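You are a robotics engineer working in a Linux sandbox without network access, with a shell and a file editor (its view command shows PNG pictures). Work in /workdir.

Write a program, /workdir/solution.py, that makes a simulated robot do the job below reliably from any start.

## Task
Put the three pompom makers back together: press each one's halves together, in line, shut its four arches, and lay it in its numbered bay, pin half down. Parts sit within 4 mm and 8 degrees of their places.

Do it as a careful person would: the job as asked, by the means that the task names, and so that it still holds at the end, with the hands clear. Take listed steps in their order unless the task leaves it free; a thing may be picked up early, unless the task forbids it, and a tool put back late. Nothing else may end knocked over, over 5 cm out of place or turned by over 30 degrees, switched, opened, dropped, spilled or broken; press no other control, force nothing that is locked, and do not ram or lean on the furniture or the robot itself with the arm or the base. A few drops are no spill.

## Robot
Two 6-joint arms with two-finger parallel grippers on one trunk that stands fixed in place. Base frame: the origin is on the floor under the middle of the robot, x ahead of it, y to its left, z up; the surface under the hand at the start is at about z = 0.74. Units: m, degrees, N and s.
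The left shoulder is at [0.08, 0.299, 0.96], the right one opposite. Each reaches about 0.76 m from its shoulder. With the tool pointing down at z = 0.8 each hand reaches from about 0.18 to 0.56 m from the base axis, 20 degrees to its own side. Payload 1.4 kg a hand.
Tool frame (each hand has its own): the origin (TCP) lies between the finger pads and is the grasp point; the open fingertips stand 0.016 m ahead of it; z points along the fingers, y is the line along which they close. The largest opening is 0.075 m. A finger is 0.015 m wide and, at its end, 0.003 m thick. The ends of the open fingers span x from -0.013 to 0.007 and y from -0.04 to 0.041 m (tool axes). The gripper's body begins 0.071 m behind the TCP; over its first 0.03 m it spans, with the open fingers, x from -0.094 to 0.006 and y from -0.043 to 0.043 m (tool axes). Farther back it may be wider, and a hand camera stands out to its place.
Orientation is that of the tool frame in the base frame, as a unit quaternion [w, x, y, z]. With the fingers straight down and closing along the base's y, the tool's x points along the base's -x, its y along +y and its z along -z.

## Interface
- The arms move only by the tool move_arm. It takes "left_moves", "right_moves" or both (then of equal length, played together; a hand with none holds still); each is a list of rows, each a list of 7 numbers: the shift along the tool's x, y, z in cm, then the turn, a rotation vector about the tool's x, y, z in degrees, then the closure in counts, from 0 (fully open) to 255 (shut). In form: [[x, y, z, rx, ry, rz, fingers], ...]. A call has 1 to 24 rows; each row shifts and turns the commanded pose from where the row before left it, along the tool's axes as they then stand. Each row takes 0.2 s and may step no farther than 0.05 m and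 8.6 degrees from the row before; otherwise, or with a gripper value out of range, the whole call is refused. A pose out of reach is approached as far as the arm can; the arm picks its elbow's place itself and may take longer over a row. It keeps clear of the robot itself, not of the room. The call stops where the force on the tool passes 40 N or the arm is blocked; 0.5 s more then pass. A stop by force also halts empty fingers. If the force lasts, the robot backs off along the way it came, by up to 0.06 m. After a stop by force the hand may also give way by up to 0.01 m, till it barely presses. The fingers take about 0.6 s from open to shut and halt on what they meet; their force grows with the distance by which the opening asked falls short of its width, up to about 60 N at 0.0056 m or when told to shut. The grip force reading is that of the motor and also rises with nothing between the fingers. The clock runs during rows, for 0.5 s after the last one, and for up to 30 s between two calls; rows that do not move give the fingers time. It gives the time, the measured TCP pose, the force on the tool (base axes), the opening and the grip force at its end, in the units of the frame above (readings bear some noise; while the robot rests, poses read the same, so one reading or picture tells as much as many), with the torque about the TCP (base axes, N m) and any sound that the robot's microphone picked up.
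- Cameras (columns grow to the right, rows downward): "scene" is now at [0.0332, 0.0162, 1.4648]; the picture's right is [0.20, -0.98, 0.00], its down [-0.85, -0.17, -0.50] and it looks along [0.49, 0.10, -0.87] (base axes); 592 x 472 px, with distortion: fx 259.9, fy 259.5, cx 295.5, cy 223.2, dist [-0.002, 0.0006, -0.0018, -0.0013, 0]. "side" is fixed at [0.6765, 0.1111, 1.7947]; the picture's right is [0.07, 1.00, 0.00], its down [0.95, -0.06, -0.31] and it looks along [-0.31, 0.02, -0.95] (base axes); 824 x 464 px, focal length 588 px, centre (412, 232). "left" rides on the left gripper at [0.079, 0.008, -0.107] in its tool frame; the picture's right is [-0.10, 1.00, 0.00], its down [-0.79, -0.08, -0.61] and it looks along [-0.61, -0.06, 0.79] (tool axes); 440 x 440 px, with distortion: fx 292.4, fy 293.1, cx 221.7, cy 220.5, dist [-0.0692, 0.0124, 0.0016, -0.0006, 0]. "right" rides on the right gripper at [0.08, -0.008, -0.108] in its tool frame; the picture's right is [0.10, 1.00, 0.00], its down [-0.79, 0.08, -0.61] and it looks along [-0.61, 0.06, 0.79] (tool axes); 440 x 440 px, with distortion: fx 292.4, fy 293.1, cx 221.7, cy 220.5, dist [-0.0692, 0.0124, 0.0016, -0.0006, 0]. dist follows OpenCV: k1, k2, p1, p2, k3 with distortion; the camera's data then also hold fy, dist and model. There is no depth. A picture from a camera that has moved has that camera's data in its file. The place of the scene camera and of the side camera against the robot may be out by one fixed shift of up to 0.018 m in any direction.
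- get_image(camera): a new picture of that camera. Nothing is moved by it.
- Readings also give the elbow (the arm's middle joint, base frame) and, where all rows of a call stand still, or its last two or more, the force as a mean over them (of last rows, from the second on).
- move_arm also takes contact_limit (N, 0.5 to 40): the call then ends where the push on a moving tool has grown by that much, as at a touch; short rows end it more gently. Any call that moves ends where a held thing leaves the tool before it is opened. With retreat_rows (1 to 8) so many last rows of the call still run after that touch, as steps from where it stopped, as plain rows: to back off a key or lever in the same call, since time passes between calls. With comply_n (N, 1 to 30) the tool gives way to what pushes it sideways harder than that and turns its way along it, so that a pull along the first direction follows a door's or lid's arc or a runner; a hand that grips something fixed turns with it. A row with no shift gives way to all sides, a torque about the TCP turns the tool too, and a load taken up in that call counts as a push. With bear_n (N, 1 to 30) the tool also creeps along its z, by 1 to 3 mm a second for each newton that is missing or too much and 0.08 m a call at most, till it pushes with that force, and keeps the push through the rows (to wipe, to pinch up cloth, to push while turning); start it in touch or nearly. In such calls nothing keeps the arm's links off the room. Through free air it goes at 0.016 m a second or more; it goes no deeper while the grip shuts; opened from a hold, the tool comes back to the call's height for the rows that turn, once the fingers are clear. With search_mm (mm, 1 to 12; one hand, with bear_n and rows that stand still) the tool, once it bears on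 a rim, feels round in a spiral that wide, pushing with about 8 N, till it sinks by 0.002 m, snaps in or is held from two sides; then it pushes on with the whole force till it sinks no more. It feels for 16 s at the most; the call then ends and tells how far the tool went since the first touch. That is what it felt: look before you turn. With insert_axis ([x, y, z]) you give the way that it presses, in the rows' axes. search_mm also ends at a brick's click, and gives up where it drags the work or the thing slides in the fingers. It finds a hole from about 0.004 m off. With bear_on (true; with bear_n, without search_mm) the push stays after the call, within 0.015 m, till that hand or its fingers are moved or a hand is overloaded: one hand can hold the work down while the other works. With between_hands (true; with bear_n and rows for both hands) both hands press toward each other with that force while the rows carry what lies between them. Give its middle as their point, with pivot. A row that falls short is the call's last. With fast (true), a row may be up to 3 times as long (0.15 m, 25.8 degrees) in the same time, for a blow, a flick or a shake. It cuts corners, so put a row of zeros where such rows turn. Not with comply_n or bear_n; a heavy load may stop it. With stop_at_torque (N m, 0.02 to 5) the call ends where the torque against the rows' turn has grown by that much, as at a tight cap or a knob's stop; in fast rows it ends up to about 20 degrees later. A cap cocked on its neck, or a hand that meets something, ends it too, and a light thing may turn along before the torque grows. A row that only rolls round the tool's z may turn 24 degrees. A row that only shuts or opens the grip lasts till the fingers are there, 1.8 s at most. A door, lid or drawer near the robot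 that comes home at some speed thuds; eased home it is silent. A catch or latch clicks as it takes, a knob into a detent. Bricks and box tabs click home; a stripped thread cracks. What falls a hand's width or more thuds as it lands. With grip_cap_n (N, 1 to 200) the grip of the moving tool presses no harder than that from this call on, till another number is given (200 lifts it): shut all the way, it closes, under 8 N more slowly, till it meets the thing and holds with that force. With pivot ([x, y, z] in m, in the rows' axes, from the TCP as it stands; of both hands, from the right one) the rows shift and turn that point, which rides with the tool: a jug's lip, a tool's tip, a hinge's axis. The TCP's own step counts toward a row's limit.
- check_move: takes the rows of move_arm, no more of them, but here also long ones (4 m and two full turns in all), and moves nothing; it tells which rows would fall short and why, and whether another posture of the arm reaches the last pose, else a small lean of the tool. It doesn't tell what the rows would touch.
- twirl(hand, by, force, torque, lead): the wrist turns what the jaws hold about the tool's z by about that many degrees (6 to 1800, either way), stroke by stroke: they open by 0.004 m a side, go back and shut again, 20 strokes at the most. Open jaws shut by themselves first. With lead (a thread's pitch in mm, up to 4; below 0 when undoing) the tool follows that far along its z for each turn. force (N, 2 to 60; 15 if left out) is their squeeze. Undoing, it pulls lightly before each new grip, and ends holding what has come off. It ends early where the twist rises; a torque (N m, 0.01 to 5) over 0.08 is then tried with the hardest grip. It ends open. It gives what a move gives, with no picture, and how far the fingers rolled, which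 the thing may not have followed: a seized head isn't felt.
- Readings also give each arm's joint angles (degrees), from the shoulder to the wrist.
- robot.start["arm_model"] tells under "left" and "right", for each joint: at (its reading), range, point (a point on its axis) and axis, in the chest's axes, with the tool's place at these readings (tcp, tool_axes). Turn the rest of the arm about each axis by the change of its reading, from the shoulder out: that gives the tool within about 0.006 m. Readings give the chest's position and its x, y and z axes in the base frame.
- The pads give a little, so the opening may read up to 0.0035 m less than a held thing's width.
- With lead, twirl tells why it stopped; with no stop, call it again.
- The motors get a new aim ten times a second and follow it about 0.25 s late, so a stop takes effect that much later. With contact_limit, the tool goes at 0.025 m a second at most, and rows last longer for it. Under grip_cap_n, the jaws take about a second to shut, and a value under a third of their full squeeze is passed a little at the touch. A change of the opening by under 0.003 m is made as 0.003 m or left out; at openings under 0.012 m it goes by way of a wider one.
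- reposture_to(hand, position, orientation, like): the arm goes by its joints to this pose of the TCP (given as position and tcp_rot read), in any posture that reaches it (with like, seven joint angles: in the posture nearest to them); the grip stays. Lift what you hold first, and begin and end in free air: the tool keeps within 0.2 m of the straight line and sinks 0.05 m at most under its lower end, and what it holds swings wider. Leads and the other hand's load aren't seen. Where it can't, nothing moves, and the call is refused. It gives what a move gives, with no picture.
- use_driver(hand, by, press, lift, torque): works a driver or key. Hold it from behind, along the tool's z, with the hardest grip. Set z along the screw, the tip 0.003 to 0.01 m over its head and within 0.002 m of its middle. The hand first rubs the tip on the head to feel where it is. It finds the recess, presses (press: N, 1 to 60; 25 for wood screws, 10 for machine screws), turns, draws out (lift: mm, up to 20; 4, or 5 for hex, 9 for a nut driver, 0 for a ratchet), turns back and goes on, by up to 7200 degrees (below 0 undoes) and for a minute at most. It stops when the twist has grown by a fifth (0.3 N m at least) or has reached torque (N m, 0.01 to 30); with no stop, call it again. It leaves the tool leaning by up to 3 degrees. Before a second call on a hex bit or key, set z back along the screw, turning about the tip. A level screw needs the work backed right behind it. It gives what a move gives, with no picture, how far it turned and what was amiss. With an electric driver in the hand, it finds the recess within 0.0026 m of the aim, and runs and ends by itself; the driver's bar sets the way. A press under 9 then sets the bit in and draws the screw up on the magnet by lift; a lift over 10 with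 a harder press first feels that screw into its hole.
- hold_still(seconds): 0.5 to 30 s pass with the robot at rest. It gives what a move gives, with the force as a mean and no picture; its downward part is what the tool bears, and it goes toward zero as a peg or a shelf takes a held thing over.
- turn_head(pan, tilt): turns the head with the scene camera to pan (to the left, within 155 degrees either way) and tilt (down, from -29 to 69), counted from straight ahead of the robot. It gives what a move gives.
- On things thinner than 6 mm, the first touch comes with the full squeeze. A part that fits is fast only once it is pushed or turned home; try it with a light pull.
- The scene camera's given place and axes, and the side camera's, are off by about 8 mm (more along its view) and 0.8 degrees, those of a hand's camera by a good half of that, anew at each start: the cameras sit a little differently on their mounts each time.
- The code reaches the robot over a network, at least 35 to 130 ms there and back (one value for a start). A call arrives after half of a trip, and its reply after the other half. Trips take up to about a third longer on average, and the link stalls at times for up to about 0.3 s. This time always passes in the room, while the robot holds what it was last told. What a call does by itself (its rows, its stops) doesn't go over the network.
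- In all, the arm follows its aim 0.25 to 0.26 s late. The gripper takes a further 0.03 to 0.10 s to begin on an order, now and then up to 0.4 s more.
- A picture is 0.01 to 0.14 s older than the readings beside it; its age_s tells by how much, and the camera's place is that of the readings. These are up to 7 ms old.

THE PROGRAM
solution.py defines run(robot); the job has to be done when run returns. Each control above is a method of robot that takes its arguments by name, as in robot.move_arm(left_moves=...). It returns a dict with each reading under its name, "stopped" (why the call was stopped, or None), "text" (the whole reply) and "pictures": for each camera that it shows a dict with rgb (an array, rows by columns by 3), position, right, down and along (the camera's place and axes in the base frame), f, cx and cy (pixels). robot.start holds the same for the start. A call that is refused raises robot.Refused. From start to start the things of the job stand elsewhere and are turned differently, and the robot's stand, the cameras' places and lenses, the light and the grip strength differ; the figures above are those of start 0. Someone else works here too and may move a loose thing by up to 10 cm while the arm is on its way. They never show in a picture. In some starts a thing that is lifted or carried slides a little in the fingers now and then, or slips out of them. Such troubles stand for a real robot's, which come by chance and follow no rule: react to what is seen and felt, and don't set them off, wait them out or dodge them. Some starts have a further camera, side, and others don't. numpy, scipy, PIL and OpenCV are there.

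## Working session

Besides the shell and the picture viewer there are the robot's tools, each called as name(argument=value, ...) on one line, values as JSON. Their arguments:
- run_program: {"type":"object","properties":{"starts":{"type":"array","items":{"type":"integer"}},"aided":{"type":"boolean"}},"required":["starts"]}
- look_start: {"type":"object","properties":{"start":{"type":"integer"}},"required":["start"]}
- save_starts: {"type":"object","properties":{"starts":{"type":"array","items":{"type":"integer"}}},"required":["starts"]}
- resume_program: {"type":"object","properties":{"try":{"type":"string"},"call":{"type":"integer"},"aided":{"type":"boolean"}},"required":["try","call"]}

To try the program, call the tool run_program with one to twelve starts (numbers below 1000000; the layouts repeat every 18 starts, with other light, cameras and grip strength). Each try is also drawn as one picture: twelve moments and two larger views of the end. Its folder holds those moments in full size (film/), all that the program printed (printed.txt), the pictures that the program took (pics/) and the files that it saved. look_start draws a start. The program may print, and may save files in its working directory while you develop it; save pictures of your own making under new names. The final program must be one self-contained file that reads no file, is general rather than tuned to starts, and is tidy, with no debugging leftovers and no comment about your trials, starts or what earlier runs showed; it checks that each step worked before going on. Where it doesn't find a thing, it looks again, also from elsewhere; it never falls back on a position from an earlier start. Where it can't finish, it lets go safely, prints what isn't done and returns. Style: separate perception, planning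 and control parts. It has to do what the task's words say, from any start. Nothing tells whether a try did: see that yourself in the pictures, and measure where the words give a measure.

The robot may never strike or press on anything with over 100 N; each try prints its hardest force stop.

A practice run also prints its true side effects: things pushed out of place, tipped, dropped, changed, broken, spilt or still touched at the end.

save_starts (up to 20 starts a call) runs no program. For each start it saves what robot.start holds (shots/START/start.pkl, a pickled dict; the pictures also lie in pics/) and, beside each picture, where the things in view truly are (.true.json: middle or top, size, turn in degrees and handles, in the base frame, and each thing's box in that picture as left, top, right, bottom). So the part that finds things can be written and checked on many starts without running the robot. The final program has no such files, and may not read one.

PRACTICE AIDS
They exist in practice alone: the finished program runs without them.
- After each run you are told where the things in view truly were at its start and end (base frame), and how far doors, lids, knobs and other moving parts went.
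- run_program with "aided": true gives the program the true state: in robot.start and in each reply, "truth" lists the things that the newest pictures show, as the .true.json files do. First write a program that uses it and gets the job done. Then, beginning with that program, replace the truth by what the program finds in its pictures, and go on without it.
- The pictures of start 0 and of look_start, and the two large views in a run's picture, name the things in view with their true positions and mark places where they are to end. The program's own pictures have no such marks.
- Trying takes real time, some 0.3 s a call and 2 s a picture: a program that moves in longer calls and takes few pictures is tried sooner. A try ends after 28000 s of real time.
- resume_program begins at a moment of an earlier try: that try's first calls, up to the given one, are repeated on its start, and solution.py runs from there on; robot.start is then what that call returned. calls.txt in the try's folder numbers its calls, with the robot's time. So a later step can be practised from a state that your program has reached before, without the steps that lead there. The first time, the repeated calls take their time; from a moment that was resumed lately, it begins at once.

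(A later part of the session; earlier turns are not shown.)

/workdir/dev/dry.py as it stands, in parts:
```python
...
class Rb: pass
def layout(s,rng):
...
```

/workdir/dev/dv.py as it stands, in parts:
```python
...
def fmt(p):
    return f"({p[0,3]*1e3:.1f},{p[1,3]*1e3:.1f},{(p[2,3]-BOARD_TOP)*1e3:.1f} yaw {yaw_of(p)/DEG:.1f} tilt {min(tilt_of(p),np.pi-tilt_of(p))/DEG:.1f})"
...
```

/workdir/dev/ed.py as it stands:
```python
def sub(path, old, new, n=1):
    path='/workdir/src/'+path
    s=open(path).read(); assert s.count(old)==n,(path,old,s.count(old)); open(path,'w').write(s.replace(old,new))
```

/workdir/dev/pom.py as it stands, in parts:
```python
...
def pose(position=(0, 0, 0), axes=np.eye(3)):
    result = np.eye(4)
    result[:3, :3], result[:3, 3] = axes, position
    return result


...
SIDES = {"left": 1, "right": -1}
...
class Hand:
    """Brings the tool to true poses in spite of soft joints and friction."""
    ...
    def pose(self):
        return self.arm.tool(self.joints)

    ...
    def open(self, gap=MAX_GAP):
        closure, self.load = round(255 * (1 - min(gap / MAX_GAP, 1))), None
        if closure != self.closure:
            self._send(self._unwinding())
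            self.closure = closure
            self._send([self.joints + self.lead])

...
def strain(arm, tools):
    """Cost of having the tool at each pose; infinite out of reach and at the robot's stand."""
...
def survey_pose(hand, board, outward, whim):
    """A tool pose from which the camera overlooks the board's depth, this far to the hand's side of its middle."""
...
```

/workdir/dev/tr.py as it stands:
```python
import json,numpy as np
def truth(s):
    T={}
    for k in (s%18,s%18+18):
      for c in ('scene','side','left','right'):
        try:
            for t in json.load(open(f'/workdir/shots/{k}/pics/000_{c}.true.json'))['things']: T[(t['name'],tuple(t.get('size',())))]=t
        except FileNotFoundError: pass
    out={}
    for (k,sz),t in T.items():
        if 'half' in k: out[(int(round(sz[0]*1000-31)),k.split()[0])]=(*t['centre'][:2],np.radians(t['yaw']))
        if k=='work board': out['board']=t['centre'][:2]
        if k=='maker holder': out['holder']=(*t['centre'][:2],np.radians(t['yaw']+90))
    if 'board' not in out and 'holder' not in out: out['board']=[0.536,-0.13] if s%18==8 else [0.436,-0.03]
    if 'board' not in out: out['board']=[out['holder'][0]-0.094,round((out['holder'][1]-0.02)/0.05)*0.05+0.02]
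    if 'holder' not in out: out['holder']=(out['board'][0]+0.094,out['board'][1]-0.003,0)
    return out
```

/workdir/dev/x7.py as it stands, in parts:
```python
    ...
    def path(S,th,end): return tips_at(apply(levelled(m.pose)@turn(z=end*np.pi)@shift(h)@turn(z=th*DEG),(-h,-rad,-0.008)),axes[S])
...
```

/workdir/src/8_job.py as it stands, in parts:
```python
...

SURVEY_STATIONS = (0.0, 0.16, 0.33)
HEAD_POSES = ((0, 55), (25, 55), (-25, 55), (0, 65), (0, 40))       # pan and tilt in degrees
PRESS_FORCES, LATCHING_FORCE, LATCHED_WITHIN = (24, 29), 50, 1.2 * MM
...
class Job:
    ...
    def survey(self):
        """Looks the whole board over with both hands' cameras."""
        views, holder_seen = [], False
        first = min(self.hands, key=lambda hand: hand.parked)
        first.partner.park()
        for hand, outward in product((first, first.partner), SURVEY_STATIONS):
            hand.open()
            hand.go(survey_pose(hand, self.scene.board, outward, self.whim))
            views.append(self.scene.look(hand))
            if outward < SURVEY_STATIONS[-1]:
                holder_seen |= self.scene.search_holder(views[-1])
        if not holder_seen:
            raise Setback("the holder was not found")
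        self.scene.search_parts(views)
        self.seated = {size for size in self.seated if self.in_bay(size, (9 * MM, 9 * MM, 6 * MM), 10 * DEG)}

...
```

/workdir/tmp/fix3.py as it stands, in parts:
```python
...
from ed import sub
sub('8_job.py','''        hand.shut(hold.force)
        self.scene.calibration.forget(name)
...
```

```bash
cd /workdir; cat src/5_control.py; cat dev/full.py; cat dev/build.py
```

```text
# =============================================================================================
# Control: one arm with its gripper and camera
# =============================================================================================

SIDES = {"left": 1, "right": -1}
OWN_GRIPPER = np.r_[box_corners((7,), (-100, 100), (-47, -80)), box_corners((-40,), (-100, 100), (-77, -80))]
FINGER_HULL = np.r_[box_corners((-5.5, 8.5), (0, 2.5), (16,)), box_corners((-52, 11), (0, 19), (-50,))]
BODY_HULLS = (np.r_[box_corners((-52, 11), (-25, 25), (-50,)), box_corners((-95, 11), (-50, 50), (-71, -200))],
              box_corners((0, 100), (-30, 30), (-90, -140)))


def finger_hulls(gap):
    return [(FINGER_HULL + (0, gap / 2, 0)) * (1, side, 1) for side in (1, -1)]


class HandView(View):
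    """A picture of a hand's camera, with the hand's own body and the other hand left out."""

    def __init__(self, hand, picture):
        super().__init__(picture, hand.arm.camera(hand.joints))
        self.arm, self.joints, self.gap = hand.arm, hand.joints, hand.gap
        self.hide(apply(hand.pose, OWN_GRIPPER))
        for hull in finger_hulls(hand.gap):
            self.hide(apply(hand.pose, hull), self.clear_of_fingers)
        for hull in (*finger_hulls(hand.partner.gap), *BODY_HULLS):
            self.hide(apply(hand.partner.pose, hull))
        self.follow_calibration()

    def follow_calibration(self):
        self.camera = self.arm.camera(self.joints)
        self.fingers = [Body(finger_mesh(self.gap), self.arm.tool(self.joints))]


@dataclass
class Load:
    """A part in the fingers: its body in the tool frame, its width, and a pose of the tool at which it can be put down."""
    name: tuple
    body: Body
    width: float
    rest: np.ndarray


class Hand:
    """Brings the tool to true poses in spite of soft joints and friction."""

    FRICTION = np.array([0.27, 0.7, 0.43, 0.4, 0.33, 0.42]) * DEG       # how far each joint trails its command
    STIFFNESS = np.array([80, 80, 80, 10, 10, 10])                      # N m per radian
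    STILL = 0.05 * DEG
    NUDGING = [2, 3, 4]                                                 # joints with short levers

    def __init__(self, robot, side):
        self.robot, self.side, self.sign = robot, side, SIDES[side]
        self.arm = ArmModel(robot.start, side)
        self.joints, self.lead = self.arm.rest, np.zeros(6)             # the command is joints + lead
        self.closure, self.heard, self.load, self.partner = 0, "", None, None
        self.home = shift(0.23, 0.46 * self.sign, 0.95) @ tool_down(0.6 * self.sign)
        self._read(robot.start)

    @property
    def pose(self):
        return self.arm.tool(self.joints)

    @property
    def parked(self):
        return distance(self.pose, self.home) < 0.06

    @property
    def carried(self):
        return self.load.body.at(self.pose @ self.load.body.pose)

    def holding_at(self, place):
        """The tool pose that has the load at this place."""
        return place @ inverse(self.load.body.pose)

    def _read(self, reply):
        """Takes the joint readings, refined by the position reading."""
        def reading(name):
            return np.array(reply[f"{self.side}_{name}"])

        joints = reading("joint angles")[MOVING_JOINTS] * DEG
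        tool, rates = self.arm.forward(joints, False)
        joints += np.linalg.pinv(rates[:3]) @ (reading("position") - tool[:3, 3])
        self.lead, self.joints = self.lead - (joints - self.joints), joints
        self.gap = float(reading("finger_gap"))

    def _in_rows(self, commands):
        """The commands, with more in between where a step is too long for one row."""
        rows = [self.joints + self.lead]
        for command in commands:
            step = difference(*self.arm.tool(np.array([rows[-1], command]), False))
            count = int(max(np.linalg.norm(step[:3]) / 0.045, np.linalg.norm(step[3:]) / (8 * DEG))) + 1
            rows += list(np.linspace(rows[-1], command, count + 1)[1:])
        return rows[1:]

    def _send(self, commands, **options):
        """Commands these joint angles, row by row."""
        commands = self._in_rows(commands)
        for first in range(0, len(commands), 24):
            part = np.array([self.joints + self.lead, *commands[first:first + 24]])
            poses = self.arm.tool(part, False)
            steps = np.linalg.inv(poses[:-1]) @ poses[1:]
            rows = [[*row, self.closure] for row in np.c_[steps[:, :3, 3] * 100, rotation_vector(steps) / DEG].tolist()]
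            try:
                reply = self.robot.move_arm(**{self.side + "_moves": rows}, **options)
            except self.robot.Refused as refusal:
                raise Setback(f"the {self.side} hand's move was refused: {refusal}") from refusal
            self.lead = part[-1] - self.joints
            self._read(reply)
            self.partner._read(reply)
            self.heard = reply["text"].partition("heard:")[2].partition("\n")[0]
            fell_short = f"{self.side} hand out of reach" in reply["text"] and np.ptp(part, axis=0).max() > 2 * DEG
            trouble = reply["stopped"] or fell_short and "out of reach"
            if trouble:
                self.lead = np.zeros(6)
            if reply["stopped"]:
                self.partner.lead = np.zeros(6)
            if self.load and self.gap < self.load.width - 4 * MM:
                self.load, trouble = None, "the part slipped out"
            if trouble:
                raise Setback(f"the {self.side} hand was stopped: {trouble}")

    def _track(self, goals, step):
        """Joint angles along straight lines through the goals."""
        track, here = [self.joints], self.pose
        for goal in goals:
            change = difference(here, goal)
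            count = int(max(np.linalg.norm(change[:3]) / step, np.linalg.norm(change[3:]) / (6 * DEG))) + 1
            for share in np.arange(1, count + 1) / count:
                track.append(self.arm.reach(displaced(here, change * share), track[-1]))
            here = goal
        return track

    def _unwinding(self):
        """Commands that take the strain out of joints that press on something."""
        wound = self.lead - np.clip(self.lead, -2 * self.FRICTION, 2 * self.FRICTION)
        return [self.joints + self.lead - wound * share for share in (0.5, 1) if wound.any()]

    def _drive(self, track, touching=False):
        """Follows the track, leading each joint that has to move by its friction."""
        lead, commands, anchor = np.clip(self.lead, -self.FRICTION / 2, self.FRICTION / 2), [], track[0]
        for joints in track[1:]:
            moving = np.abs(joints - anchor) > self.STILL
            lead = np.where(moving, self.FRICTION * np.clip((joints - anchor) / (2 * self.STILL), -1, 1), lead)
            anchor = np.where(moving, joints, anchor)
            commands.append(joints + lead)
        self._send(self._unwinding() + commands)
        if not touching:
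            trust = np.interp(np.abs(self.joints - track[0]) / DEG, (0.1, 0.2, 2, 10), (0, 0.3, 0.3, 0.8))
            self.lead = np.clip(self.lead + trust * (lead - self.lead), -1.25 * self.FRICTION, 1.25 * self.FRICTION)

    def move(self, *goals, step=0.02, touching=False):
        """Moves along straight lines; touching says that the tool may end up held back by something."""
        self._drive(self._track(goals, step), touching)

    def nudge(self, goal, within=1 * MM, slack=1.0, tries=4):
        """Corrects a small error of position, as far as small turns of the joints can; in height, slack times as much will do."""
        weight = np.array([1, 1, 1 / slack])
        for _ in range(tries):
            tool, rates = self.arm.forward(self.joints)
            error, rates = (goal - tool)[:3, 3] * weight, rates[:3, self.NUDGING] * weight[:, None]
            turns = np.linalg.solve(rates.T @ rates + 0.04 ** 2 * np.eye(3), rates.T @ error)
            if np.linalg.norm(rates @ turns) < within:
                return
            self._drive([self.joints, self.joints + 0.9 * turns @ np.eye(6)[self.NUDGING]])

    def go(self, goal):
        """Swings through free air to a pose, the tool's point on a straight line where the arm allows."""
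        start, target = self.pose, self.arm.reach(goal)
        count = int(max(distance(start, goal) / 0.03, np.abs(target - self.joints).sum() / (9 * DEG),
                        np.linalg.norm(difference(start, goal)[3:]) / (5 * DEG))) + 1
        shares = np.r_[np.arange(count), count - 0.5, count - 0.15, count][:, None] / count
        between = self.joints + (target - self.joints) * shares
        poses = self.arm.tool(between)
        poses[:, :3, 3] = start[:3, 3] + (goal - start)[:3, 3] * shares
        straight, reached = self.arm.solve(poses, between)
        self._drive(straight if reached.all() else between)

    def park(self):
        if not self.parked:
            self.go(self.home)

    def bear_down(self, force, point=(0, 0, TIP), rows=4):
        """Winds the soft joints up so that this point of the tool bears down on what it touches."""
        tool, rates = self.arm.forward(self.joints)
        lead = rates.T @ np.r_[0, 0, -force, np.cross(tool[:3, :3] @ point, (0, 0, -force))] / self.STIFFNESS
        self._send([self.joints + self.lead + (lead - self.lead) * share for share in np.arange(1, rows + 1) / rows])

    def open(self, gap=MAX_GAP):
        closure, self.load = round(255 * (1 - min(gap / MAX_GAP, 1))), None
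        if closure != self.closure:
            self._send(self._unwinding())
            self.closure = closure
            self._send([self.joints + self.lead])

    def shut(self, force):
        if self.closure != 255:
            self.closure = 255
            self._send([self.joints + self.lead] * 3, grip_cap_n=force)

    def view(self):
        return HandView(self, self.robot.get_image(camera=self.side)["pictures"][self.side])
"""Runs the job with a log, overlays and (when aided) comparisons with the truth."""
from dv import *
import traceback, functools, sys
G={}
def log(*a):
    r=G['robot']; print(f"#{r.n} t={r.last.get('clock',0):.0f}",*a,file=G['log'],flush=True)
def short(name): return 'H' if name==HOLDER else f'{name[1][0]}{name[0]}'
def true_pose(name):
    tr=G['robot'].truth
    try:
        if name==HOLDER: t=tr['maker holder']; return np.r_[t['centre'][:2],BOARD_TOP],t['yaw']+90,t['tilt']
        kind='pin' if name[1]=='maker' else name[1]; c,y=true_half(tr,name[0],kind); return c,y,tr[f'{kind} half{name[0]}']['tilt']
    except KeyError: return None
def err(name,p):
    t=true_pose(name)
    return '' if t is None else f"err {(p[:3,3]-t[0])*1e3} {(yaw_of(p)/DEG-t[1]+90)%180-90:.0f} tt{t[2]}"
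def angles(size):
    try: return [G['robot'].truth[f'{COL[size]} {w} {lv} arch']['now'] for lv in ('lower','upper') for w in ('first','second')]
    except KeyError: return ''
def rel(size):
    try: return true_rel(G['robot'].truth,size)
    except KeyError: return ''
def true_bay(size):
    a,h=true_pose((size,'pin')),true_pose(HOLDER)
    if a is None or h is None: return ''
    return f"bay {(apply(inverse(level(*h[0],h[1]*DEG)),a[0])-(*BAY_PLACE[size],BAY_FLOOR+HALF_HEIGHT))*1e3} {(a[1]-h[1]+90)%180-90:.0f} tt{a[2]}"
def lm(s,name):
    c=s.calibration; L=c.landmarks.get(name); rs=[r for r in c.records if r.landmark is L]
    if not rs: return '--'
    r=rs[-1]; m=r.whitening@difference(L.pose,r.arm.camera(r.joints)@r.in_camera)
    return f'lm{len(rs)} chi {np.linalg.norm(m[:3]):.1f}/{np.linalg.norm(m[3:]):.1f}'
RECORDS=[]
_see=Calibration.see_lying
def see(self,arm,joints,name,in_camera,fit,height):
    _see(self,arm,joints,name,in_camera,fit,height)
    RECORDS.append(dict(n=G['robot'].n,arm=self.arms.index(arm),joints=joints,name=name,in_camera=in_camera,cov=fit.covariance,agreement=fit.agreement,height=height,landmark=id(self.landmarks[name]),keep=self.landmarks[name],truth=true_pose(name),tips=list(self.tips.values())))
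Calibration.see_lying=see
FITS=[]
_fit=pom.fit_bodies
def fit_logged(view,guesses,*a,**k):
    fits=_fit(view,guesses,*a,**k); FITS.append((view,guesses,fits)); return fits
pom.fit_bodies=fit_logged
def fits_text(entries): return ' ; '.join(' '.join(f"{f.agreement:.2f}{fd(difference(g.pose,f.body.pose))}" for g,f in zip(gs,fs)) for _,gs,fs in entries)
def draw(entries,tag=''):
    if entries:
        v,_,fs=max(entries,key=lambda e:e[2][0].agreement); cam=v.camera; v.camera=v.cam0
        try: overlay(v,[f.body for f in fs],f"o{G['robot'].n:03d}{tag}.jpg")
        finally: v.camera=cam
_hv=HandView.__init__
def hv(self,hand,pic): _hv(self,hand,pic); self.cam0=self.camera
HandView.__init__=hv
def after(cls,name):
    def deco(report):
        f=getattr(cls,name)
        @functools.wraps(f)
        def g(self,*a,**k):
            n=len(FITS); t=time.time(); out=None; ok=False; r=G['robot']; n0=r.n
            case=dumps((self,a,k)) if cls is Scene and name!='see_board' and G.get('save') else None
            try: out=f(self,*a,**k); ok=True; return out
            finally:
                if case: pickle.dump(dict(name=name,case=case,picture=r.picture if r.n>n0 else None,truth=r.truth),open(f'c{r.n:03d}_{name}.pkl','wb'))
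                try: report(self,out,FITS[n:],('' if ok else 'FAILED ')+f'({time.time()-t:.1f}s)',*a,**k)
                except Exception: log('report error',name,traceback.format_exc())
                if cls is Scene: FITS.clear()
        setattr(cls,name,g)
    return deco
@after(Scene,'locate')
def _(s,out,fits,st,hand,name,reach=0,swing=0):
    draw(fits); b=s.things.get(name); log(' locate',hand.side[0],short(name),st,fits_text(fits),'->',fmt(b.pose),(b.angles/DEG).round(),lm(s,name),err(name,b.pose))
@after(Scene,'see_load')
def _(s,out,fits,st,hand,*o):
    draw(fits); log(' load',hand.side[0],hand.load and short(hand.load.name),st,fits_text(fits),f'gap {hand.gap*1e3:.1f}',hand.load and err(hand.load.name,hand.carried.pose))
@after(Scene,'still_lies')
def _(s,out,fits,st,hand,name): draw(fits); log(' lies',out,st,fits_text(fits),rel(name[0]))
@after(Scene,'see_over')
def _(s,out,fits,st,hand,base):
    draw(fits[:1]); size=hand.load.name[0]; b=s.things[base].pose if out is None else out; b=b if base!=HOLDER else bay_pose(b,size)
    log(' over',st,[[round(f.agreement,2) for f in e[2]] for e in fits],'rel',fd(difference(b,hand.carried.pose)),'true',rel(size) if base!=HOLDER else true_bay(size))
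@after(Scene,'see_fingers')
def _(s,out,fits,st,hand): log(' fingers',hand.side[0],fits_text(fits))
@after(Scene,'see_board')
def _(s,out,fits,st,pic): log(' board',s.board is not None and fmt(s.board),G['robot'].truth.get('work board',{}).get('centre'))
@after(Scene,'search_holder')
def _(s,out,fits,st,view):
    draw(fits); log(' holder',out,st,fits_text(fits),HOLDER in s.things and (fmt(s.things[HOLDER].pose),err(HOLDER,s.things[HOLDER].pose)),lm(s,HOLDER))
@after(Scene,'search_parts')
def _(s,out,fits,st,views):
    log('SURVEY',st,len(fits),'fits',[round(f[2][0].agreement,2) for f in fits])
    for n,b in s.things.items(): log('   ',short(n),fmt(b.pose),(b.angles/DEG).round(),lm(s,n),err(n,b.pose))
    ims=[]
    for i,v in enumerate(views):
        if s.things: overlay(v,list(s.things.values()),'_t.jpg'); ims.append(cv2.resize(cv2.imread('_t.jpg'),(600,600),interpolation=cv2.INTER_AREA))
    if len(ims)==6: cv2.imwrite(f"s{G['robot'].n:03d}.jpg",np.vstack([np.hstack(ims[:3]),np.hstack(ims[3:])]))
    FITS.clear()
@after(Planner,'route')
def _(s,t,fits,st,name,goal,base=None):
    if t: log('ROUTE',short(name),st,t.hand.side,f'cost {t.cost:.1f} pitch {np.degrees(np.arccos(-t.grip[2,2]))*np.sign(-t.grip[2,0] if False else 1):.0f} head {heading_of(t.grip)/DEG:.0f}',t.final,fmt(s.things[name].pose),'->',fmt(t.path[-1]))
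@after(Planner,'bench')
def _(s,b,fits,st,size): log('BENCH',size,st,f'{b.cost:.1f}',b.place is not None and fmt(b.place),b.blockers)
@after(Hand,'shut')
def _(h,out,fits,st,force): log(' shut',h.side[0],f'gap {h.gap*1e3:.1f}')
@after(Hand,'bear_down')
def _(h,out,fits,st,force,*a): log(' bear',h.side[0],force,st,G['robot'].last[h.side+'_contact_force'],fmt(h.carried.pose) if h.load else fmt(h.pose),repr(h.heard))
@after(Job,'lower_onto')
def _(j,out,fits,st,hand,base,*a): log(' lowered',st,hand.load and fmt(hand.carried.pose),fmt(j.things[base].pose),G['robot'].last[hand.side+'_contact_force'],repr(hand.heard))
@after(Job,'join')
def _(j,out,fits,st,size): log('JOINED',size,st,rel(size))
@after(Job,'shut')
def _(j,out,fits,st,size): log('SHUT',size,st,angles(size))
@after(Job,'seat')
def _(j,out,fits,st,size):
    m=j.things.get((size,'maker')); log('SEATED',size,st,m and fd(bay_offset(j.things[HOLDER].pose,m,size)),true_bay(size),angles(size),rel(size))
_print=print
def job_print(*a):
    _print(f"#{G['robot'].n}",*a); log('!!!',*a)
    e=sys.exc_info()[1]
    if e is not None and not isinstance(e,Setback): log('Traceback',traceback.format_exc())
pom.print=job_print
_send=Hand._send
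def send(self,*a,**k):
    try: return _send(self,*a,**k)
    finally:
        if self.heard: log('   heard',self.heard)
Hand._send=send
_survey=Job.survey
def survey(self):
    r=G['robot']
    open(f'j{r.n:03d}.state','wb').write(dumps((r.n,self)))
    return _survey(self)
Job.survey=survey
def run(robot,state=None):
    G['robot']=robot=Rec(robot); G['log']=open('log.txt','w'); G['save']=True; t=time.time()
    try: (load_state(state,robot) if state else Job(robot)).run()
    except Exception: log(traceback.format_exc()); raise
    pickle.dump(RECORDS,open('records.pkl','wb'))
    print(f"cpu {time.process_time():.0f} s, {robot.n} calls, {time.time()-t:.0f} s real, clock {robot.last['clock']:.0f}, rss {__import__('resource').getrusage(0).ru_maxrss//1024} MB")
import glob
open('/workdir/dev/pom.py','w').write(''.join(open(f).read() for f in sorted(glob.glob('/workdir/src/*.py'))).rstrip()+'\n')
```

```bash
cd /workdir; cat dev/ed.py; cat dev/sm.sh; cat dev/dry.py | head -60; ls; ls runs 2>/dev/null | tail -8; df -h . | tail -1
```

```text
def sub(path, old, new, n=1):
    path='/workdir/src/'+path
    s=open(path).read(); assert s.count(old)==n,(path,old,s.count(old)); open(path,'w').write(s.replace(old,new))
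#!/bin/bash
# sm.sh RUNPREFIX [width]: the main events of each try
for d in /workdir/runs/$1*; do echo "== ${d##*/} $(tail -1 $d/printed.txt)"; grep -E '!!!|JOINED|SHUT|SEATED|Traceback|Error' $d/log.txt | grep -v "lies shut" | sed -E 's/ t=[0-9]+//; s/\([0-9.]+s\) //; s/Looking again, because //; s/-0\.0/0/g; s/\.0\b//g; s/ +/ /g; s/SEATED ([0-9]+) \[[^]]*\]/SEATED \1/' | grep -v -E 'JOINED [0-9]+ \[|SHUT [0-9]+ \[' | cut -c1-${2:-130}; done
"""Kinematic dry run of the planner on true or random layouts."""
import sys; sys.path.insert(0,'/workdir/dev')
from dv import *
from tr import truth
class Rb: pass
def layout(s,rng):
    T=truth(s); board=level(*T['board'],BOARD_TOP,0)
    things={HOLDER:Body(holder_mesh(),level(*T['holder'][:2],BOARD_TOP,T['holder'][2]))}
    for k,v in T.items():
        if isinstance(k,tuple): things[k]=Body(part_mesh(*k),level(v[0],v[1],BOARD_TOP+REST[k[1]],v[2]),[WIDE_OPEN]*2)
    if s>=18:
        for k in list(things):
            for _ in range(50):
                b=things[k]; r=0.1 if k!=HOLDER else 0.05*(rng.random()<0.4)
                c=b.at(shift(*rng.uniform(-r,r,2)*0.7)@b.pose@turn(z=rng.uniform(-1,1)*(1.0 if k!=HOLDER else r*3)))
                g=Ground(board,{n:t for n,t in things.items() if n!=k})
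                if min(g.rooms(apply(c.pose,footprint(c))).values())>0.008 and on_board(board,c.pose[:3,3],0.01 if k!=HOLDER else 0.07): things[k]=c; break
    return board,things
def dry(s):
    rng=np.random.default_rng(s); rb=Rb(); rb.start=pickle.load(open(f'/workdir/shots/{s%36}/start.pkl','rb'))
    hands=[Hand(rb,x) for x in SIDES]; board,things=layout(s,rng); out=[]; t0=time.time()
    P=lambda: Planner(hands,board,things,lambda n: np.zeros(n))
    def bring(name,goal,base=None):
        for _ in range(3):
            t=P().route(name,goal,base); pitch=np.degrees(np.arccos(-t.grip[2,2]))*np.sign(-t.grip[2,0])
            el=min(t.hand.arm.reach(p@t.grip)[2] for p in (things[name].pose,t.path[-1]))/DEG; out.append(f"{name[1][0]}{t.hand.side[0].upper()}{pitch:.0f}:{t.cost:.1f}"+(f"e{el:.0f}" if el<50 else "")+('' if t.final else '>')); things[name]=things[name].at(t.path[-1])
            if t.final: return
        raise Setback('loop')
    try:
        for h in hands:
            for o in (0.11,0.33):
                if not np.isfinite(strain(h.arm,survey_pose(h,board,o,lambda n: np.zeros(n))[None])[0]): out.append('SURVEY!')
        todo=list(SIZES)
        while todo:
            p=P(); B={z:p.bench(z) for z in todo}; size=min(todo,key=lambda z:B[z].cost); b=B[size]; todo.remove(size)
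            if not np.isfinite(b.cost): raise Setback('no bench')
            out.append(f"| {size}@({b.place[0,3]:.2f},{b.place[1,3]:.2f},{yaw_of(b.place)/DEG:.0f}){b.cost:.1f}")
            for n in b.blockers: out.append(f'[{n[0]}'); bring(n,P().aside(n,apply(b.place,sweep_zone(size)))); out[-1]+=']'
            if distance(things[size,'pin'].pose,b.place)>0.002: bring((size,'pin'),b.place)
            bring((size,'socket'),b.place,(size,'pin')); del things[size,'pin'],things[size,'socket']
            things[size,'maker']=Body(part_mesh(size,'maker'),b.place,[0]*4); P().leans_at(size,b.place)
            bring((size,'maker'),bay_pose(things[HOLDER].pose,size),HOLDER)
    except Setback as e: out.append(f'FAIL {e}')
    print(s,f'{time.time()-t0:.0f}s',' '.join(out),flush=True)
if __name__=='__main__':
    for s in range(*map(int,sys.argv[1:])): dry(s)
dev
pics
runs
shots
solution.py
src
start0
tmp
tools_view.py
032_start182
032_start200
034_start162
034_start163
034_start164
034_start166
034_start168
034_start169
/dev/vda        252G   11G   71G  14% /
```

```bash
cd /workdir; export OMP_NUM_THREADS=1; grep -n "BOARD_HALF =" src/*.py; grep -n "BOARD_HALF," src/1_shapes.py; cat > /tmp/e.py <<'E'
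import sys; sys.path.insert(0,'/workdir/dev')
from ed import sub
sub('8_job.py',"SURVEY_STATIONS = (0.0, 0.16, 0.33)\n","INNER_STATIONS, OUTER_STATIONS = (0.0, 0.16), (0.32, 0.42)          # of the survey, sideways from the board's middle\n")
sub('8_job.py',"product((first, first.partner), SURVEY_STATIONS):","product((first, first.partner), INNER_STATIONS + OUTER_STATIONS):")
sub('8_job.py',"if outward < SURVEY_STATIONS[-1]:","if outward in INNER_STATIONS:")
E
python /tmp/e.py; python dev/build.py; sed -i 's/if len(ims)==6: cv2.imwrite(f"s{G\[.robot.\].n:03d}.jpg",np.vstack(\[np.hstack(ims\[:3\]),np.hstack(ims\[3:\])\]))/if len(ims)==8: cv2.imwrite(f"s{G['"'"'robot'"'"'].n:03d}.jpg",np.vstack([np.hstack(ims[:4]),np.hstack(ims[4:])]))/' dev/full.py; grep -n "len(ims)" dev/full.py
cat > /tmp/t.py <<'E'
import sys; sys.path.insert(0,'/workdir/dev')
from dry import *
for s in range(18):
    rng=np.random.default_rng(s); rb=Rb(); rb.start=pickle.load(open(f'/workdir/shots/{s%36}/start.pkl','rb'))
    hands=[Hand(rb,x) for x in SIDES]; board,things=layout(s,rng)
    out=[]
    for h in hands:
        for o in (0.32,0.42):
            p=survey_pose(h,board,o,lambda n: np.zeros(n))
            out.append(f"{fmt(p)} {strain(h.arm,p[None])[0]:.1f}")
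    ys=[b.pose[1,3]-board[1,3] for b in things.values()]
    print(s,board[:2,3].round(2),round(min(ys),2),round(max(ys),2),out[1],out[3])
E
python /tmp/t.py
```

```text
13:BOARD_HALF, HOLDER_HALF = np.array([180, 440]) * MM, np.array([69, 107]) * MM
93:    if len(ims)==8: cv2.imwrite(f"s{G['robot'].n:03d}.jpg",np.vstack([np.hstack(ims[:4]),np.hstack(ims[4:])]))
0 [0.44 0.07] -0.3 0.43 (270.2,482.9,240.8 yaw 180.0 tilt 5.0) 0.0 (270.5,-341.8,239.9 yaw 180.0 tilt 5.0) 0.0
1 [ 0.44 -0.08] -0.38 0.45 (270.4,332.2,240.0 yaw 180.0 tilt 5.0) 0.0 (270.5,-492.3,239.4 yaw 180.0 tilt 5.0) 0.0
2 [ 0.39 -0.08] -0.45 0.38 (241.1,332.5,232.3 yaw 180.0 tilt 0.0) 0.0 (241.2,-492.2,232.0 yaw 180.0 tilt 0.0) 0.0
3 [0.54 0.07] -0.43 0.38 (347.6,482.5,248.1 yaw 180.0 tilt 10.0) 0.0 (369.6,-342.1,239.5 yaw 180.0 tilt 5.0) 0.0
4 [ 0.44 -0.08] -0.35 0.42 (269.5,332.3,239.8 yaw 180.0 tilt 5.0) 0.0 (269.5,-491.9,239.2 yaw 180.0 tilt 5.0) 0.0
5 [0.39 0.02] -0.39 0.43 (241.5,432.1,232.8 yaw 180.0 tilt 0.0) 0.0 (241.4,-392.4,232.0 yaw 180.0 tilt 0.0) 0.0
6 [ 0.44 -0.08] -0.39 0.43 (264.3,332.6,245.8 yaw 180.0 tilt 5.0) 0.0 (269.8,-492.4,239.6 yaw 180.0 tilt 5.0) 0.0
7 [ 0.44 -0.08] -0.4 0.39 (270.5,331.5,240.6 yaw 180.0 tilt 5.0) 0.0 (270.5,-492.8,239.9 yaw 180.0 tilt 5.0) 0.0
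8 [ 0.54 -0.13] -0.44 0.42 (370.5,281.9,240.0 yaw 180.0 tilt 5.0) 0.0 (348.7,-542.0,247.7 yaw 180.0 tilt 10.0) 0.1
9 [ 0.44 -0.03] -0.38 0.43 (269.8,382.4,240.0 yaw 180.0 tilt 5.0) 0.0 (269.8,-442.1,239.4 yaw 180.0 tilt 5.0) 0.0
10 [ 0.44 -0.03] -0.35 0.39 (270.3,381.7,240.1 yaw 180.0 tilt 5.0) 0.0 (270.2,-442.6,239.3 yaw 180.0 tilt 5.0) 0.0
11 [ 0.49 -0.13] -0.43 0.35 (320.7,282.5,240.2 yaw 180.0 tilt 5.0) 0.0 (298.6,-541.9,247.6 yaw 180.0 tilt 10.0) 0.0
12 [0.54 0.02] -0.44 0.45 (370.4,431.5,240.4 yaw 180.0 tilt 5.0) 0.0 (370.3,-392.8,239.6 yaw 180.0 tilt 5.0) 0.0
13 [ 0.49 -0.08] -0.41 0.42 (319.6,331.8,239.9 yaw 180.0 tilt 5.0) 0.0 (320.1,-492.3,239.3 yaw 180.0 tilt 5.0) 0.0
14 [0.54 0.02] -0.44 0.36 (369.6,431.8,240.0 yaw 180.0 tilt 5.0) 0.0 (369.8,-392.2,239.4 yaw 180.0 tilt 5.0) 0.0
15 [ 0.54 -0.03] -0.43 0.42 (370.5,382.4,239.9 yaw 180.0 tilt 5.0) 0.0 (370.5,-442.1,239.4 yaw 180.0 tilt 5.0) 0.0
16 [0.44 0.07] -0.4 0.45 (270.1,482.8,240.0 yaw 180.0 tilt 5.0) 0.0 (270.3,-341.6,239.4 yaw 180.0 tilt 5.0) 0.0
17 [ 0.54 -0.13] -0.4 0.4 (370.1,281.8,240.1 yaw 180.0 tilt 5.0) 0.0 (348.1,-542.7,247.5 yaw 180.0 tilt 10.0) 0.1
```

```bash
cd /workdir; cat solution.py
```

```text
import sys; sys.path.insert(0,'/workdir/dev')
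from full import run
```

run_program(starts=[171,172,175,128,123,107], aided=true)

```text
start 171: the program ran to its end; ended at 1256 s after 743 calls; force stops 0; side effects: none; picture: runs/035_start171/film.png
truly, at the start (base frame, m): pin half middle [0.336, 0.115, 0.762], turned -137.0 degrees; pin half middle [0.344, 0.395, 0.762], turned 42.0 degrees; pin half middle [0.481, 0.203, 0.762], turned 116.0 degrees; socket half middle [0.435, -0.412, 0.757], turned 41.0 degrees; socket half middle [0.412, -0.005, 0.757], turned 103.0 degrees; socket half middle [0.441, -0.301, 0.757], turned 24.0 degrees; white second lower arch middle [0.376, 0.152, 0.76], turned to 168.0 degrees (shut 0.0, open 180.0); white second upper arch middle [0.394, -0.449, 0.754], turned to 171.0 degrees (shut 0.0, open 180.0); blue first lower arch middle [0.446, 0.27, 0.761], turned to 168.0 degrees (shut 0.0, open 180.0); blue second upper arch middle [0.373, -0.334, 0.754], turned to 169.0 degrees (shut 0.0, open 180.0); teal second lower arch middle [0.296, 0.35, 0.76], turned to 169.0 degrees (shut 0.0, open 180.0); white first lower arch middle [0.297, 0.076, 0.76], turned to 172.0 degrees (shut 0.0, open 180.0); teal first upper arch middle [0.397, 0.059, 0.754], turned to 168.0 degrees (shut 0.0, open 180.0); white first upper arch middle [0.477, -0.377, 0.754], turned to 166.0 degrees (shut 0.0, open 180.0); blue second lower arch middle [0.517, 0.136, 0.761], turned to 170.0 degrees (shut 0.0, open 180.0); teal first lower arch middle [0.391, 0.44, 0.76], turned to 170.0 degrees (shut 0.0, open 180.0)
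truly, at the end (base frame, m): pin half middle [0.538, 0.042, 0.77], turned -1.0 degrees; pin half middle [0.539, -0.022, 0.77], turned 180.0 degrees; pin half middle [0.538, -0.098, 0.77], turned -180.0 degrees; socket half middle [0.538, 0.042, 0.782], turned 180.0 degrees; socket half middle [0.539, -0.022, 0.782], turned -180.0 degrees; socket half middle [0.538, -0.098, 0.782], turned 180.0 degrees; pompom kit box middle [0.344, -0.809, 0.758], turned 3.0 degrees
truly, parts that move: white second lower arch turns from 0 (shut) to 180 (open) degrees: 168 at the start, -0 to 168 on the way, 0 at the end; white second upper arch turns from 0 (shut) to 180 (open) degrees: 171 at the start, -0 to 171 on the way, 0 at the end; blue first lower arch turns from 0 (shut) to 180 (open) degrees: 168 at the start, -0 to 168 on the way, 0 at the end; blue second upper arch turns from 0 (shut) to 180 (open) degrees: 169 at the start, -0 to 169 on the way, 0 at the end; teal second lower arch turns from 0 (shut) to 180 (open) degrees: 169 at the start, -0 to 169 on the way, -0 at the end; white first lower arch turns from 0 (shut) to 180 (open) degrees: 172 at the start, 0 to 172 on the way, 0 at the end; teal first upper arch turns from 0 (shut) to 180 (open) degrees: 168 at the start, -0 to 168.3 on the way, 0 at the end; white first upper arch turns from 0 (shut) to 180 (open) degrees: 166 at the start, 0 to 166.1 on the way, 0 at the end
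#310 Looking again, because the 38 mm socket half does not go home on the 38 mm pin half.
#405 Looking again, because the 38 mm socket half does not go home on the 38 mm pin half.
#743 The 38 mm maker lies shut in its bay.
#743 The 48 mm maker lies shut in its bay.
#743 The 58 mm maker lies shut in its bay.
cpu 253 s, 743 calls, 1382 s real, clock 1256, rss 377 MB

start 172: the program ran to its end; ended at 968 s after 518 calls; force stops 0; side effects: none; picture: runs/035_start172/film.png
truly, at the start (base frame, m): pin half middle [0.429, 0.128, 0.762], turned -1.0 degrees; pin half middle [0.43, 0.361, 0.762], turned 11.0 degrees; pin half middle [0.489, 0.221, 0.762], turned 136.0 degrees; socket half middle [0.354, -0.38, 0.757], turned 165.0 degrees; socket half middle [0.324, -0.039, 0.757], turned 57.0 degrees; socket half middle [0.421, -0.288, 0.757], turned 4.0 degrees; white first upper arch middle [0.301, -0.365, 0.754], turned to 166.0 degrees (shut 0.0, open 180.0); white second upper arch middle [0.408, -0.393, 0.754], turned to 171.0 degrees (shut 0.0, open 180.0); blue second upper arch middle [0.346, -0.296, 0.754], turned to 169.0 degrees (shut 0.0, open 180.0); teal second lower arch middle [0.366, 0.347, 0.76], turned to 169.0 degrees (shut 0.0, open 180.0); blue first upper arch middle [0.496, -0.279, 0.754], turned to 170.0 degrees (shut 0.0, open 180.0); teal first lower arch middle [0.494, 0.376, 0.76], turned to 170.0 degrees (shut 0.0, open 180.0); blue first lower arch middle [0.433, 0.272, 0.761], turned to 168.0 degrees (shut 0.0, open 180.0); teal second upper arch middle [0.29, -0.095, 0.754], turned to 170.0 degrees (shut 0.0, open 180.0); pompom kit box middle [0.344, -0.809, 0.758], turned 3.0 degrees; white second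 lower arch middle [0.374, 0.129, 0.76], turned to 168.0 degrees (shut 0.0, open 180.0)
truly, at the end (base frame, m): pin half middle [0.538, 0.042, 0.77], turned 0.0 degrees; pin half middle [0.539, -0.022, 0.77], turned -1.0 degrees; pin half middle [0.538, -0.096, 0.77], turned 180.0 degrees; socket half middle [0.538, 0.042, 0.782], turned -179.0 degrees; socket half middle [0.539, -0.022, 0.782], turned 0.0 degrees; socket half middle [0.538, -0.096, 0.782], turned 0.0 degrees; pompom kit box middle [0.344, -0.809, 0.758], turned 3.0 degrees
truly, parts that move: white first upper arch turns from 0 (shut) to 180 (open) degrees: 166 at the start, 0 to 166.1 on the way, 0 at the end; white second upper arch turns from 0 (shut) to 180 (open) degrees: 171 at the start, 0 to 171 on the way, 0 at the end; blue second upper arch turns from 0 (shut) to 180 (open) degrees: 169 at the start, -0 to 169.1 on the way, 0 at the end; teal second lower arch turns from 0 (shut) to 180 (open) degrees: 169 at the start, -0 to 169 on the way, 0 at the end; blue first upper arch turns from 0 (shut) to 180 (open) degrees: 170 at the start, -0 to 170 on the way, -0 at the end; teal first lower arch turns from 0 (shut) to 180 (open) degrees: 170 at the start, -0 to 170 on the way, 0 at the end; blue first lower arch turns from 0 (shut) to 180 (open) degrees: 168 at the start, -0 to 168 on the way, 0 at the end; teal second upper arch turns from 0 (shut) to 180 (open) degrees: 170 at the start, -0 to 170.3 on the way, 0 at the end
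#518 The 38 mm maker lies shut in its bay.
#518 The 48 mm maker lies shut in its bay.
#518 The 58 mm maker lies shut in its bay.
cpu 178 s, 518 calls, 1111 s real, clock 968, rss 376 MB

start 175: the program ran to its end; ended at 978 s after 513 calls; force stops 0; side effects: none; picture: runs/035_start175/film.png
truly, at the start (base frame, m): pin half middle [0.395, 0.044, 0.762], turned 74.0 degrees; pin half middle [0.462, 0.344, 0.762], turned -24.0 degrees; pin half middle [0.535, 0.219, 0.762], turned -171.0 degrees; socket half middle [0.402, -0.489, 0.757], turned -144.0 degrees; socket half middle [0.438, -0.133, 0.757], turned -73.0 degrees; socket half middle [0.516, -0.415, 0.757], turned -57.0 degrees; white first upper arch middle [0.357, -0.52, 0.754], turned to 166.0 degrees (shut 0.0, open 180.0); white second upper arch middle [0.446, -0.455, 0.754], turned to 171.0 degrees (shut 0.0, open 180.0); teal second lower arch middle [0.401, 0.369, 0.76], turned to 169.0 degrees (shut 0.0, open 180.0); blue second upper arch middle [0.472, -0.353, 0.754], turned to 169.0 degrees (shut 0.0, open 180.0); blue first upper arch middle [0.56, -0.476, 0.754], turned to 170.0 degrees (shut 0.0, open 180.0); teal first upper arch middle [0.458, -0.195, 0.754], turned to 168.0 degrees (shut 0.0, open 180.0); teal first lower arch middle [0.523, 0.32, 0.76], turned to 170.0 degrees (shut 0.0, open 180.0); blue first lower arch middle [0.46, 0.206, 0.761], turned to 168.0 degrees (shut 0.0, open 180.0)
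truly, at the end (base frame, m): pin half middle [0.59, -0.007, 0.77], turned 179.0 degrees; pin half middle [0.591, -0.072, 0.77], turned -1.0 degrees; pin half middle [0.59, -0.145, 0.77], turned 179.0 degrees; socket half middle [0.59, -0.007, 0.782], turned -2.0 degrees; socket half middle [0.591, -0.072, 0.782], turned 0.0 degrees; socket half middle [0.59, -0.145, 0.782], turned 0.0 degrees
truly, parts that move: white first upper arch turns from 0 (shut) to 180 (open) degrees: 166 at the start, -0 to 166 on the way, 0 at the end; white second upper arch turns from 0 (shut) to 180 (open) degrees: 171 at the start, 0 to 171 on the way, 0 at the end; teal second lower arch turns from 0 (shut) to 180 (open) degrees: 169 at the start, -0 to 169 on the way, 0 at the end; blue second upper arch turns from 0 (shut) to 180 (open) degrees: 169 at the start, 0 to 169 on the way, -0 at the end; blue first upper arch turns from 0 (shut) to 180 (open) degrees: 170 at the start, -0 to 170.2 on the way, 0 at the end; teal first upper arch turns from 0 (shut) to 180 (open) degrees: 168 at the start, -0 to 168 on the way, 0 at the end; teal first lower arch turns from 0 (shut) to 180 (open) degrees: 170 at the start, 0 to 170 on the way, 0 at the end; blue first lower arch turns from 0 (shut) to 180 (open) degrees: 168 at the start, -0 to 168.1 on the way, -0 at the end
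#513 The 38 mm maker lies shut in its bay.
#513 The 48 mm maker lies shut in its bay.
#513 The 58 mm maker lies shut in its bay.
cpu 180 s, 513 calls, 1131 s real, clock 978, rss 375 MB

start 128: the program ran to its end; ended at 1017 s after 565 calls; force stops 0; side effects: none; picture: runs/035_start128/film.png
truly, at the start (base frame, m): pin half middle [0.37, 0.116, 0.762], turned 16.0 degrees; pin half middle [0.409, 0.299, 0.762], turned 18.0 degrees; pin half middle [0.39, 0.206, 0.762], turned 174.0 degrees; socket half middle [0.38, -0.526, 0.755], turned 125.0 degrees; socket half middle [0.302, -0.108, 0.757], turned -121.0 degrees; socket half middle [0.339, -0.368, 0.757], turned 9.0 degrees; white second lower arch middle [0.317, 0.101, 0.76], turned to 168.0 degrees (shut 0.0, open 180.0); blue first lower arch middle [0.314, 0.213, 0.761], turned to 168.0 degrees (shut 0.0, open 180.0); white first lower arch middle [0.422, 0.133, 0.76], turned to 172.0 degrees (shut 0.0, open 180.0); teal second lower arch middle [0.347, 0.277, 0.76], turned to 169.0 degrees (shut 0.0, open 180.0); teal second upper arch middle [0.334, -0.051, 0.754], turned to 170.0 degrees (shut 0.0, open 180.0); blue second lower arch middle [0.466, 0.201, 0.761], turned to 170.0 degrees (shut 0.0, open 180.0); teal first upper arch middle [0.269, -0.165, 0.754], turned to 168.0 degrees (shut 0.0, open 180.0); work board middle [0.386, -0.08, 0.744], turned -90.0 degrees; teal first lower arch middle [0.47, 0.322, 0.76], turned to 170.0 degrees (shut 0.0, open 180.0); maker holder middle [0.48, -0.083, 0.759], turned -90.0 degrees
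truly, at the end (base frame, m): pin half middle [0.489, -0.008, 0.77], turned 179.0 degrees; pin half middle [0.49, -0.071, 0.77], turned 180.0 degrees; pin half middle [0.49, -0.146, 0.77], turned 180.0 degrees; socket half middle [0.489, -0.008, 0.782], turned -1.0 degrees; socket half middle [0.49, -0.071, 0.782], turned 179.0 degrees; socket half middle [0.49, -0.146, 0.782], turned 180.0 degrees; pompom kit box middle [0.294, -0.859, 0.758], turned 3.0 degrees
truly, parts that move: white second lower arch turns from 0 (shut) to 180 (open) degrees: 168 at the start, -0 to 168 on the way, 0 at the end; blue first lower arch turns from 0 (shut) to 180 (open) degrees: 168 at the start, -0 to 180 on the way, 0 at the end; white first lower arch turns from 0 (shut) to 180 (open) degrees: 172 at the start, -0 to 172 on the way, 0 at the end; teal second lower arch turns from 0 (shut) to 180 (open) degrees: 169 at the start, -0 to 169 on the way, -0 at the end; teal second upper arch turns from 0 (shut) to 180 (open) degrees: 170 at the start, -0 to 171 on the way, -0 at the end; blue second lower arch turns from 0 (shut) to 180 (open) degrees: 170 at the start, -0 to 170 on the way, 0 at the end; teal first upper arch turns from 0 (shut) to 180 (open) degrees: 168 at the start, -0 to 168 on the way, 0 at the end; teal first lower arch turns from 0 (shut) to 180 (open) degrees: 170 at the start, -0 to 170 on the way, 0 at the end
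#377 Looking again, because the left hand was stopped: out of reach.
#565 The 38 mm maker lies shut in its bay.
#565 The 48 mm maker lies shut in its bay.
#565 The 58 mm maker lies shut in its bay.
cpu 195 s, 565 calls, 1175 s real, clock 1017, rss 349 MB

start 123: the program ran to its end; ended at 945 s after 513 calls; force stops 0; side effects: none; picture: runs/035_start123/film.png
truly, at the start (base frame, m): pin half middle [0.484, 0.021, 0.762], turned 95.0 degrees; pin half middle [0.557, 0.393, 0.762], turned 154.0 degrees; pin half middle [0.504, 0.277, 0.762], turned -161.0 degrees; socket half middle [0.54, -0.458, 0.757], turned 162.0 degrees; socket half middle [0.49, -0.221, 0.757], turned 16.0 degrees; socket half middle [0.521, -0.288, 0.757], turned 4.0 degrees; white first upper arch middle [0.488, -0.44, 0.754], turned to 166.0 degrees (shut 0.0, open 180.0); teal first lower arch middle [0.497, 0.42, 0.76], turned to 170.0 degrees (shut 0.0, open 180.0); blue second upper arch middle [0.446, -0.296, 0.754], turned to 169.0 degrees (shut 0.0, open 180.0); teal second upper arch middle [0.428, -0.241, 0.754], turned to 170.0 degrees (shut 0.0, open 180.0); blue first lower arch middle [0.433, 0.251, 0.761], turned to 168.0 degrees (shut 0.0, open 180.0); white second upper arch middle [0.593, -0.473, 0.754], turned to 171.0 degrees (shut 0.0, open 180.0); blue second lower arch middle [0.575, 0.304, 0.761], turned to 170.0 degrees (shut 0.0, open 180.0); teal second lower arch middle [0.616, 0.366, 0.76], turned to 169.0 degrees (shut 0.0, open 180.0); blue first upper arch middle [0.596, -0.279, 0.754], turned to 170.0 degrees (shut 0.0, open 180.0); teal first upper arch middle [0.553, -0.202, 0.754], turned to 168.0 degrees (shut 0.0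, open 180.0)
truly, at the end (base frame, m): pin half middle [0.642, 0.042, 0.77], turned -179.0 degrees; pin half middle [0.641, -0.021, 0.77], turned 178.0 degrees; pin half middle [0.64, -0.097, 0.77], turned 179.0 degrees; socket half middle [0.642, 0.042, 0.782], turned -178.0 degrees; socket half middle [0.641, -0.021, 0.782], turned -1.0 degrees; socket half middle [0.64, -0.097, 0.782], turned -1.0 degrees
truly, parts that move: white first upper arch turns from 0 (shut) to 180 (open) degrees: 166 at the start, 0 to 166 on the way, 0 at the end; teal first lower arch turns from 0 (shut) to 180 (open) degrees: 170 at the start, -0 to 170 on the way, 0 at the end; blue second upper arch turns from 0 (shut) to 180 (open) degrees: 169 at the start, -0 to 169.1 on the way, 0 at the end; teal second upper arch turns from 0 (shut) to 180 (open) degrees: 170 at the start, 0 to 170 on the way, 0 at the end; blue first lower arch turns from 0 (shut) to 180 (open) degrees: 168 at the start, -0 to 168.1 on the way, 0 at the end; white second upper arch turns from 0 (shut) to 180 (open) degrees: 171 at the start, -0 to 171 on the way, 0 at the end; blue second lower arch turns from 0 (shut) to 180 (open) degrees: 170 at the start, -0 to 170 on the way, 0 at the end; teal second lower arch turns from 0 (shut) to 180 (open) degrees: 169 at the start, -0 to 169.1 on the way, 0 at the end
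#513 The 38 mm maker lies shut in its bay.
#513 The 48 mm maker lies shut in its bay.
#513 The 58 mm maker lies shut in its bay.
cpu 176 s, 513 calls, 1085 s real, clock 945, rss 373 MB

start 107: the program ran to its end; ended at 1059 s after 582 calls; force stops 0; side effects: none; picture: runs/035_start107/film.png
truly, at the start (base frame, m): pin half middle [0.471, -0.031, 0.762], turned 146.0 degrees; pin half middle [0.584, 0.271, 0.762], turned 176.0 degrees; pin half middle [0.521, 0.132, 0.762], turned 6.0 degrees; socket half middle [0.469, -0.532, 0.757], turned -157.0 degrees; socket half middle [0.477, -0.195, 0.757], turned 110.0 degrees; socket half middle [0.538, -0.381, 0.757], turned 36.0 degrees; blue second lower arch middle [0.446, 0.121, 0.761], turned to 170.0 degrees (shut 0.0, open 180.0); white first lower arch middle [0.425, -0.001, 0.76], turned to 172.0 degrees (shut 0.0, open 180.0); white first upper arch middle [0.418, -0.553, 0.754], turned to 166.0 degrees (shut 0.0, open 180.0); blue second upper arch middle [0.478, -0.427, 0.754], turned to 169.0 degrees (shut 0.0, open 180.0); teal first lower arch middle [0.519, 0.274, 0.76], turned to 170.0 degrees (shut 0.0, open 180.0); white second lower arch middle [0.516, -0.062, 0.76], turned to 168.0 degrees (shut 0.0, open 180.0); blue first lower arch middle [0.596, 0.142, 0.761], turned to 168.0 degrees (shut 0.0, open 180.0); white second upper arch middle [0.519, -0.509, 0.754], turned to 171.0 degrees (shut 0.0, open 180.0); teal first upper arch middle [0.453, -0.134, 0.754], turned to 168.0 degrees (shut 0.0, open 180.0); work board middle [0.536, -0.13, 0.744], turned -90.0 degrees
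truly, at the end (base frame, m): pin half middle [0.641, -0.058, 0.77], turned 179.0 degrees; pin half middle [0.641, -0.121, 0.77], turned 178.0 degrees; pin half middle [0.64, -0.197, 0.77], turned -1.0 degrees; socket half middle [0.641, -0.058, 0.782], turned -1.0 degrees; socket half middle [0.641, -0.121, 0.782], turned 178.0 degrees; socket half middle [0.64, -0.197, 0.782], turned 180.0 degrees
truly, parts that move: blue second lower arch turns from 0 (shut) to 180 (open) degrees: 170 at the start, -0 to 170 on the way, 0 at the end; white first lower arch turns from 0 (shut) to 180 (open) degrees: 172 at the start, -0 to 172 on the way, 0 at the end; white first upper arch turns from 0 (shut) to 180 (open) degrees: 166 at the start, -0 to 166 on the way, 0 at the end; blue second upper arch turns from 0 (shut) to 180 (open) degrees: 169 at the start, -0 to 169 on the way, 0 at the end; teal first lower arch turns from 0 (shut) to 180 (open) degrees: 170 at the start, -0 to 170 on the way, 0 at the end; white second lower arch turns from 0 (shut) to 180 (open) degrees: 168 at the start, -0 to 168 on the way, 0 at the end; blue first lower arch turns from 0 (shut) to 180 (open) degrees: 168 at the start, 0 to 168.1 on the way, 0 at the end; white second upper arch turns from 0 (shut) to 180 (open) degrees: 171 at the start, -0 to 171 on the way, 0 at the end
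#582 The 38 mm maker lies shut in its bay.
#582 The 48 mm maker lies shut in its bay.
#582 The 58 mm maker lies shut in its bay.
cpu 226 s, 582 calls, 1217 s real, clock 1059, rss 375 MB
```

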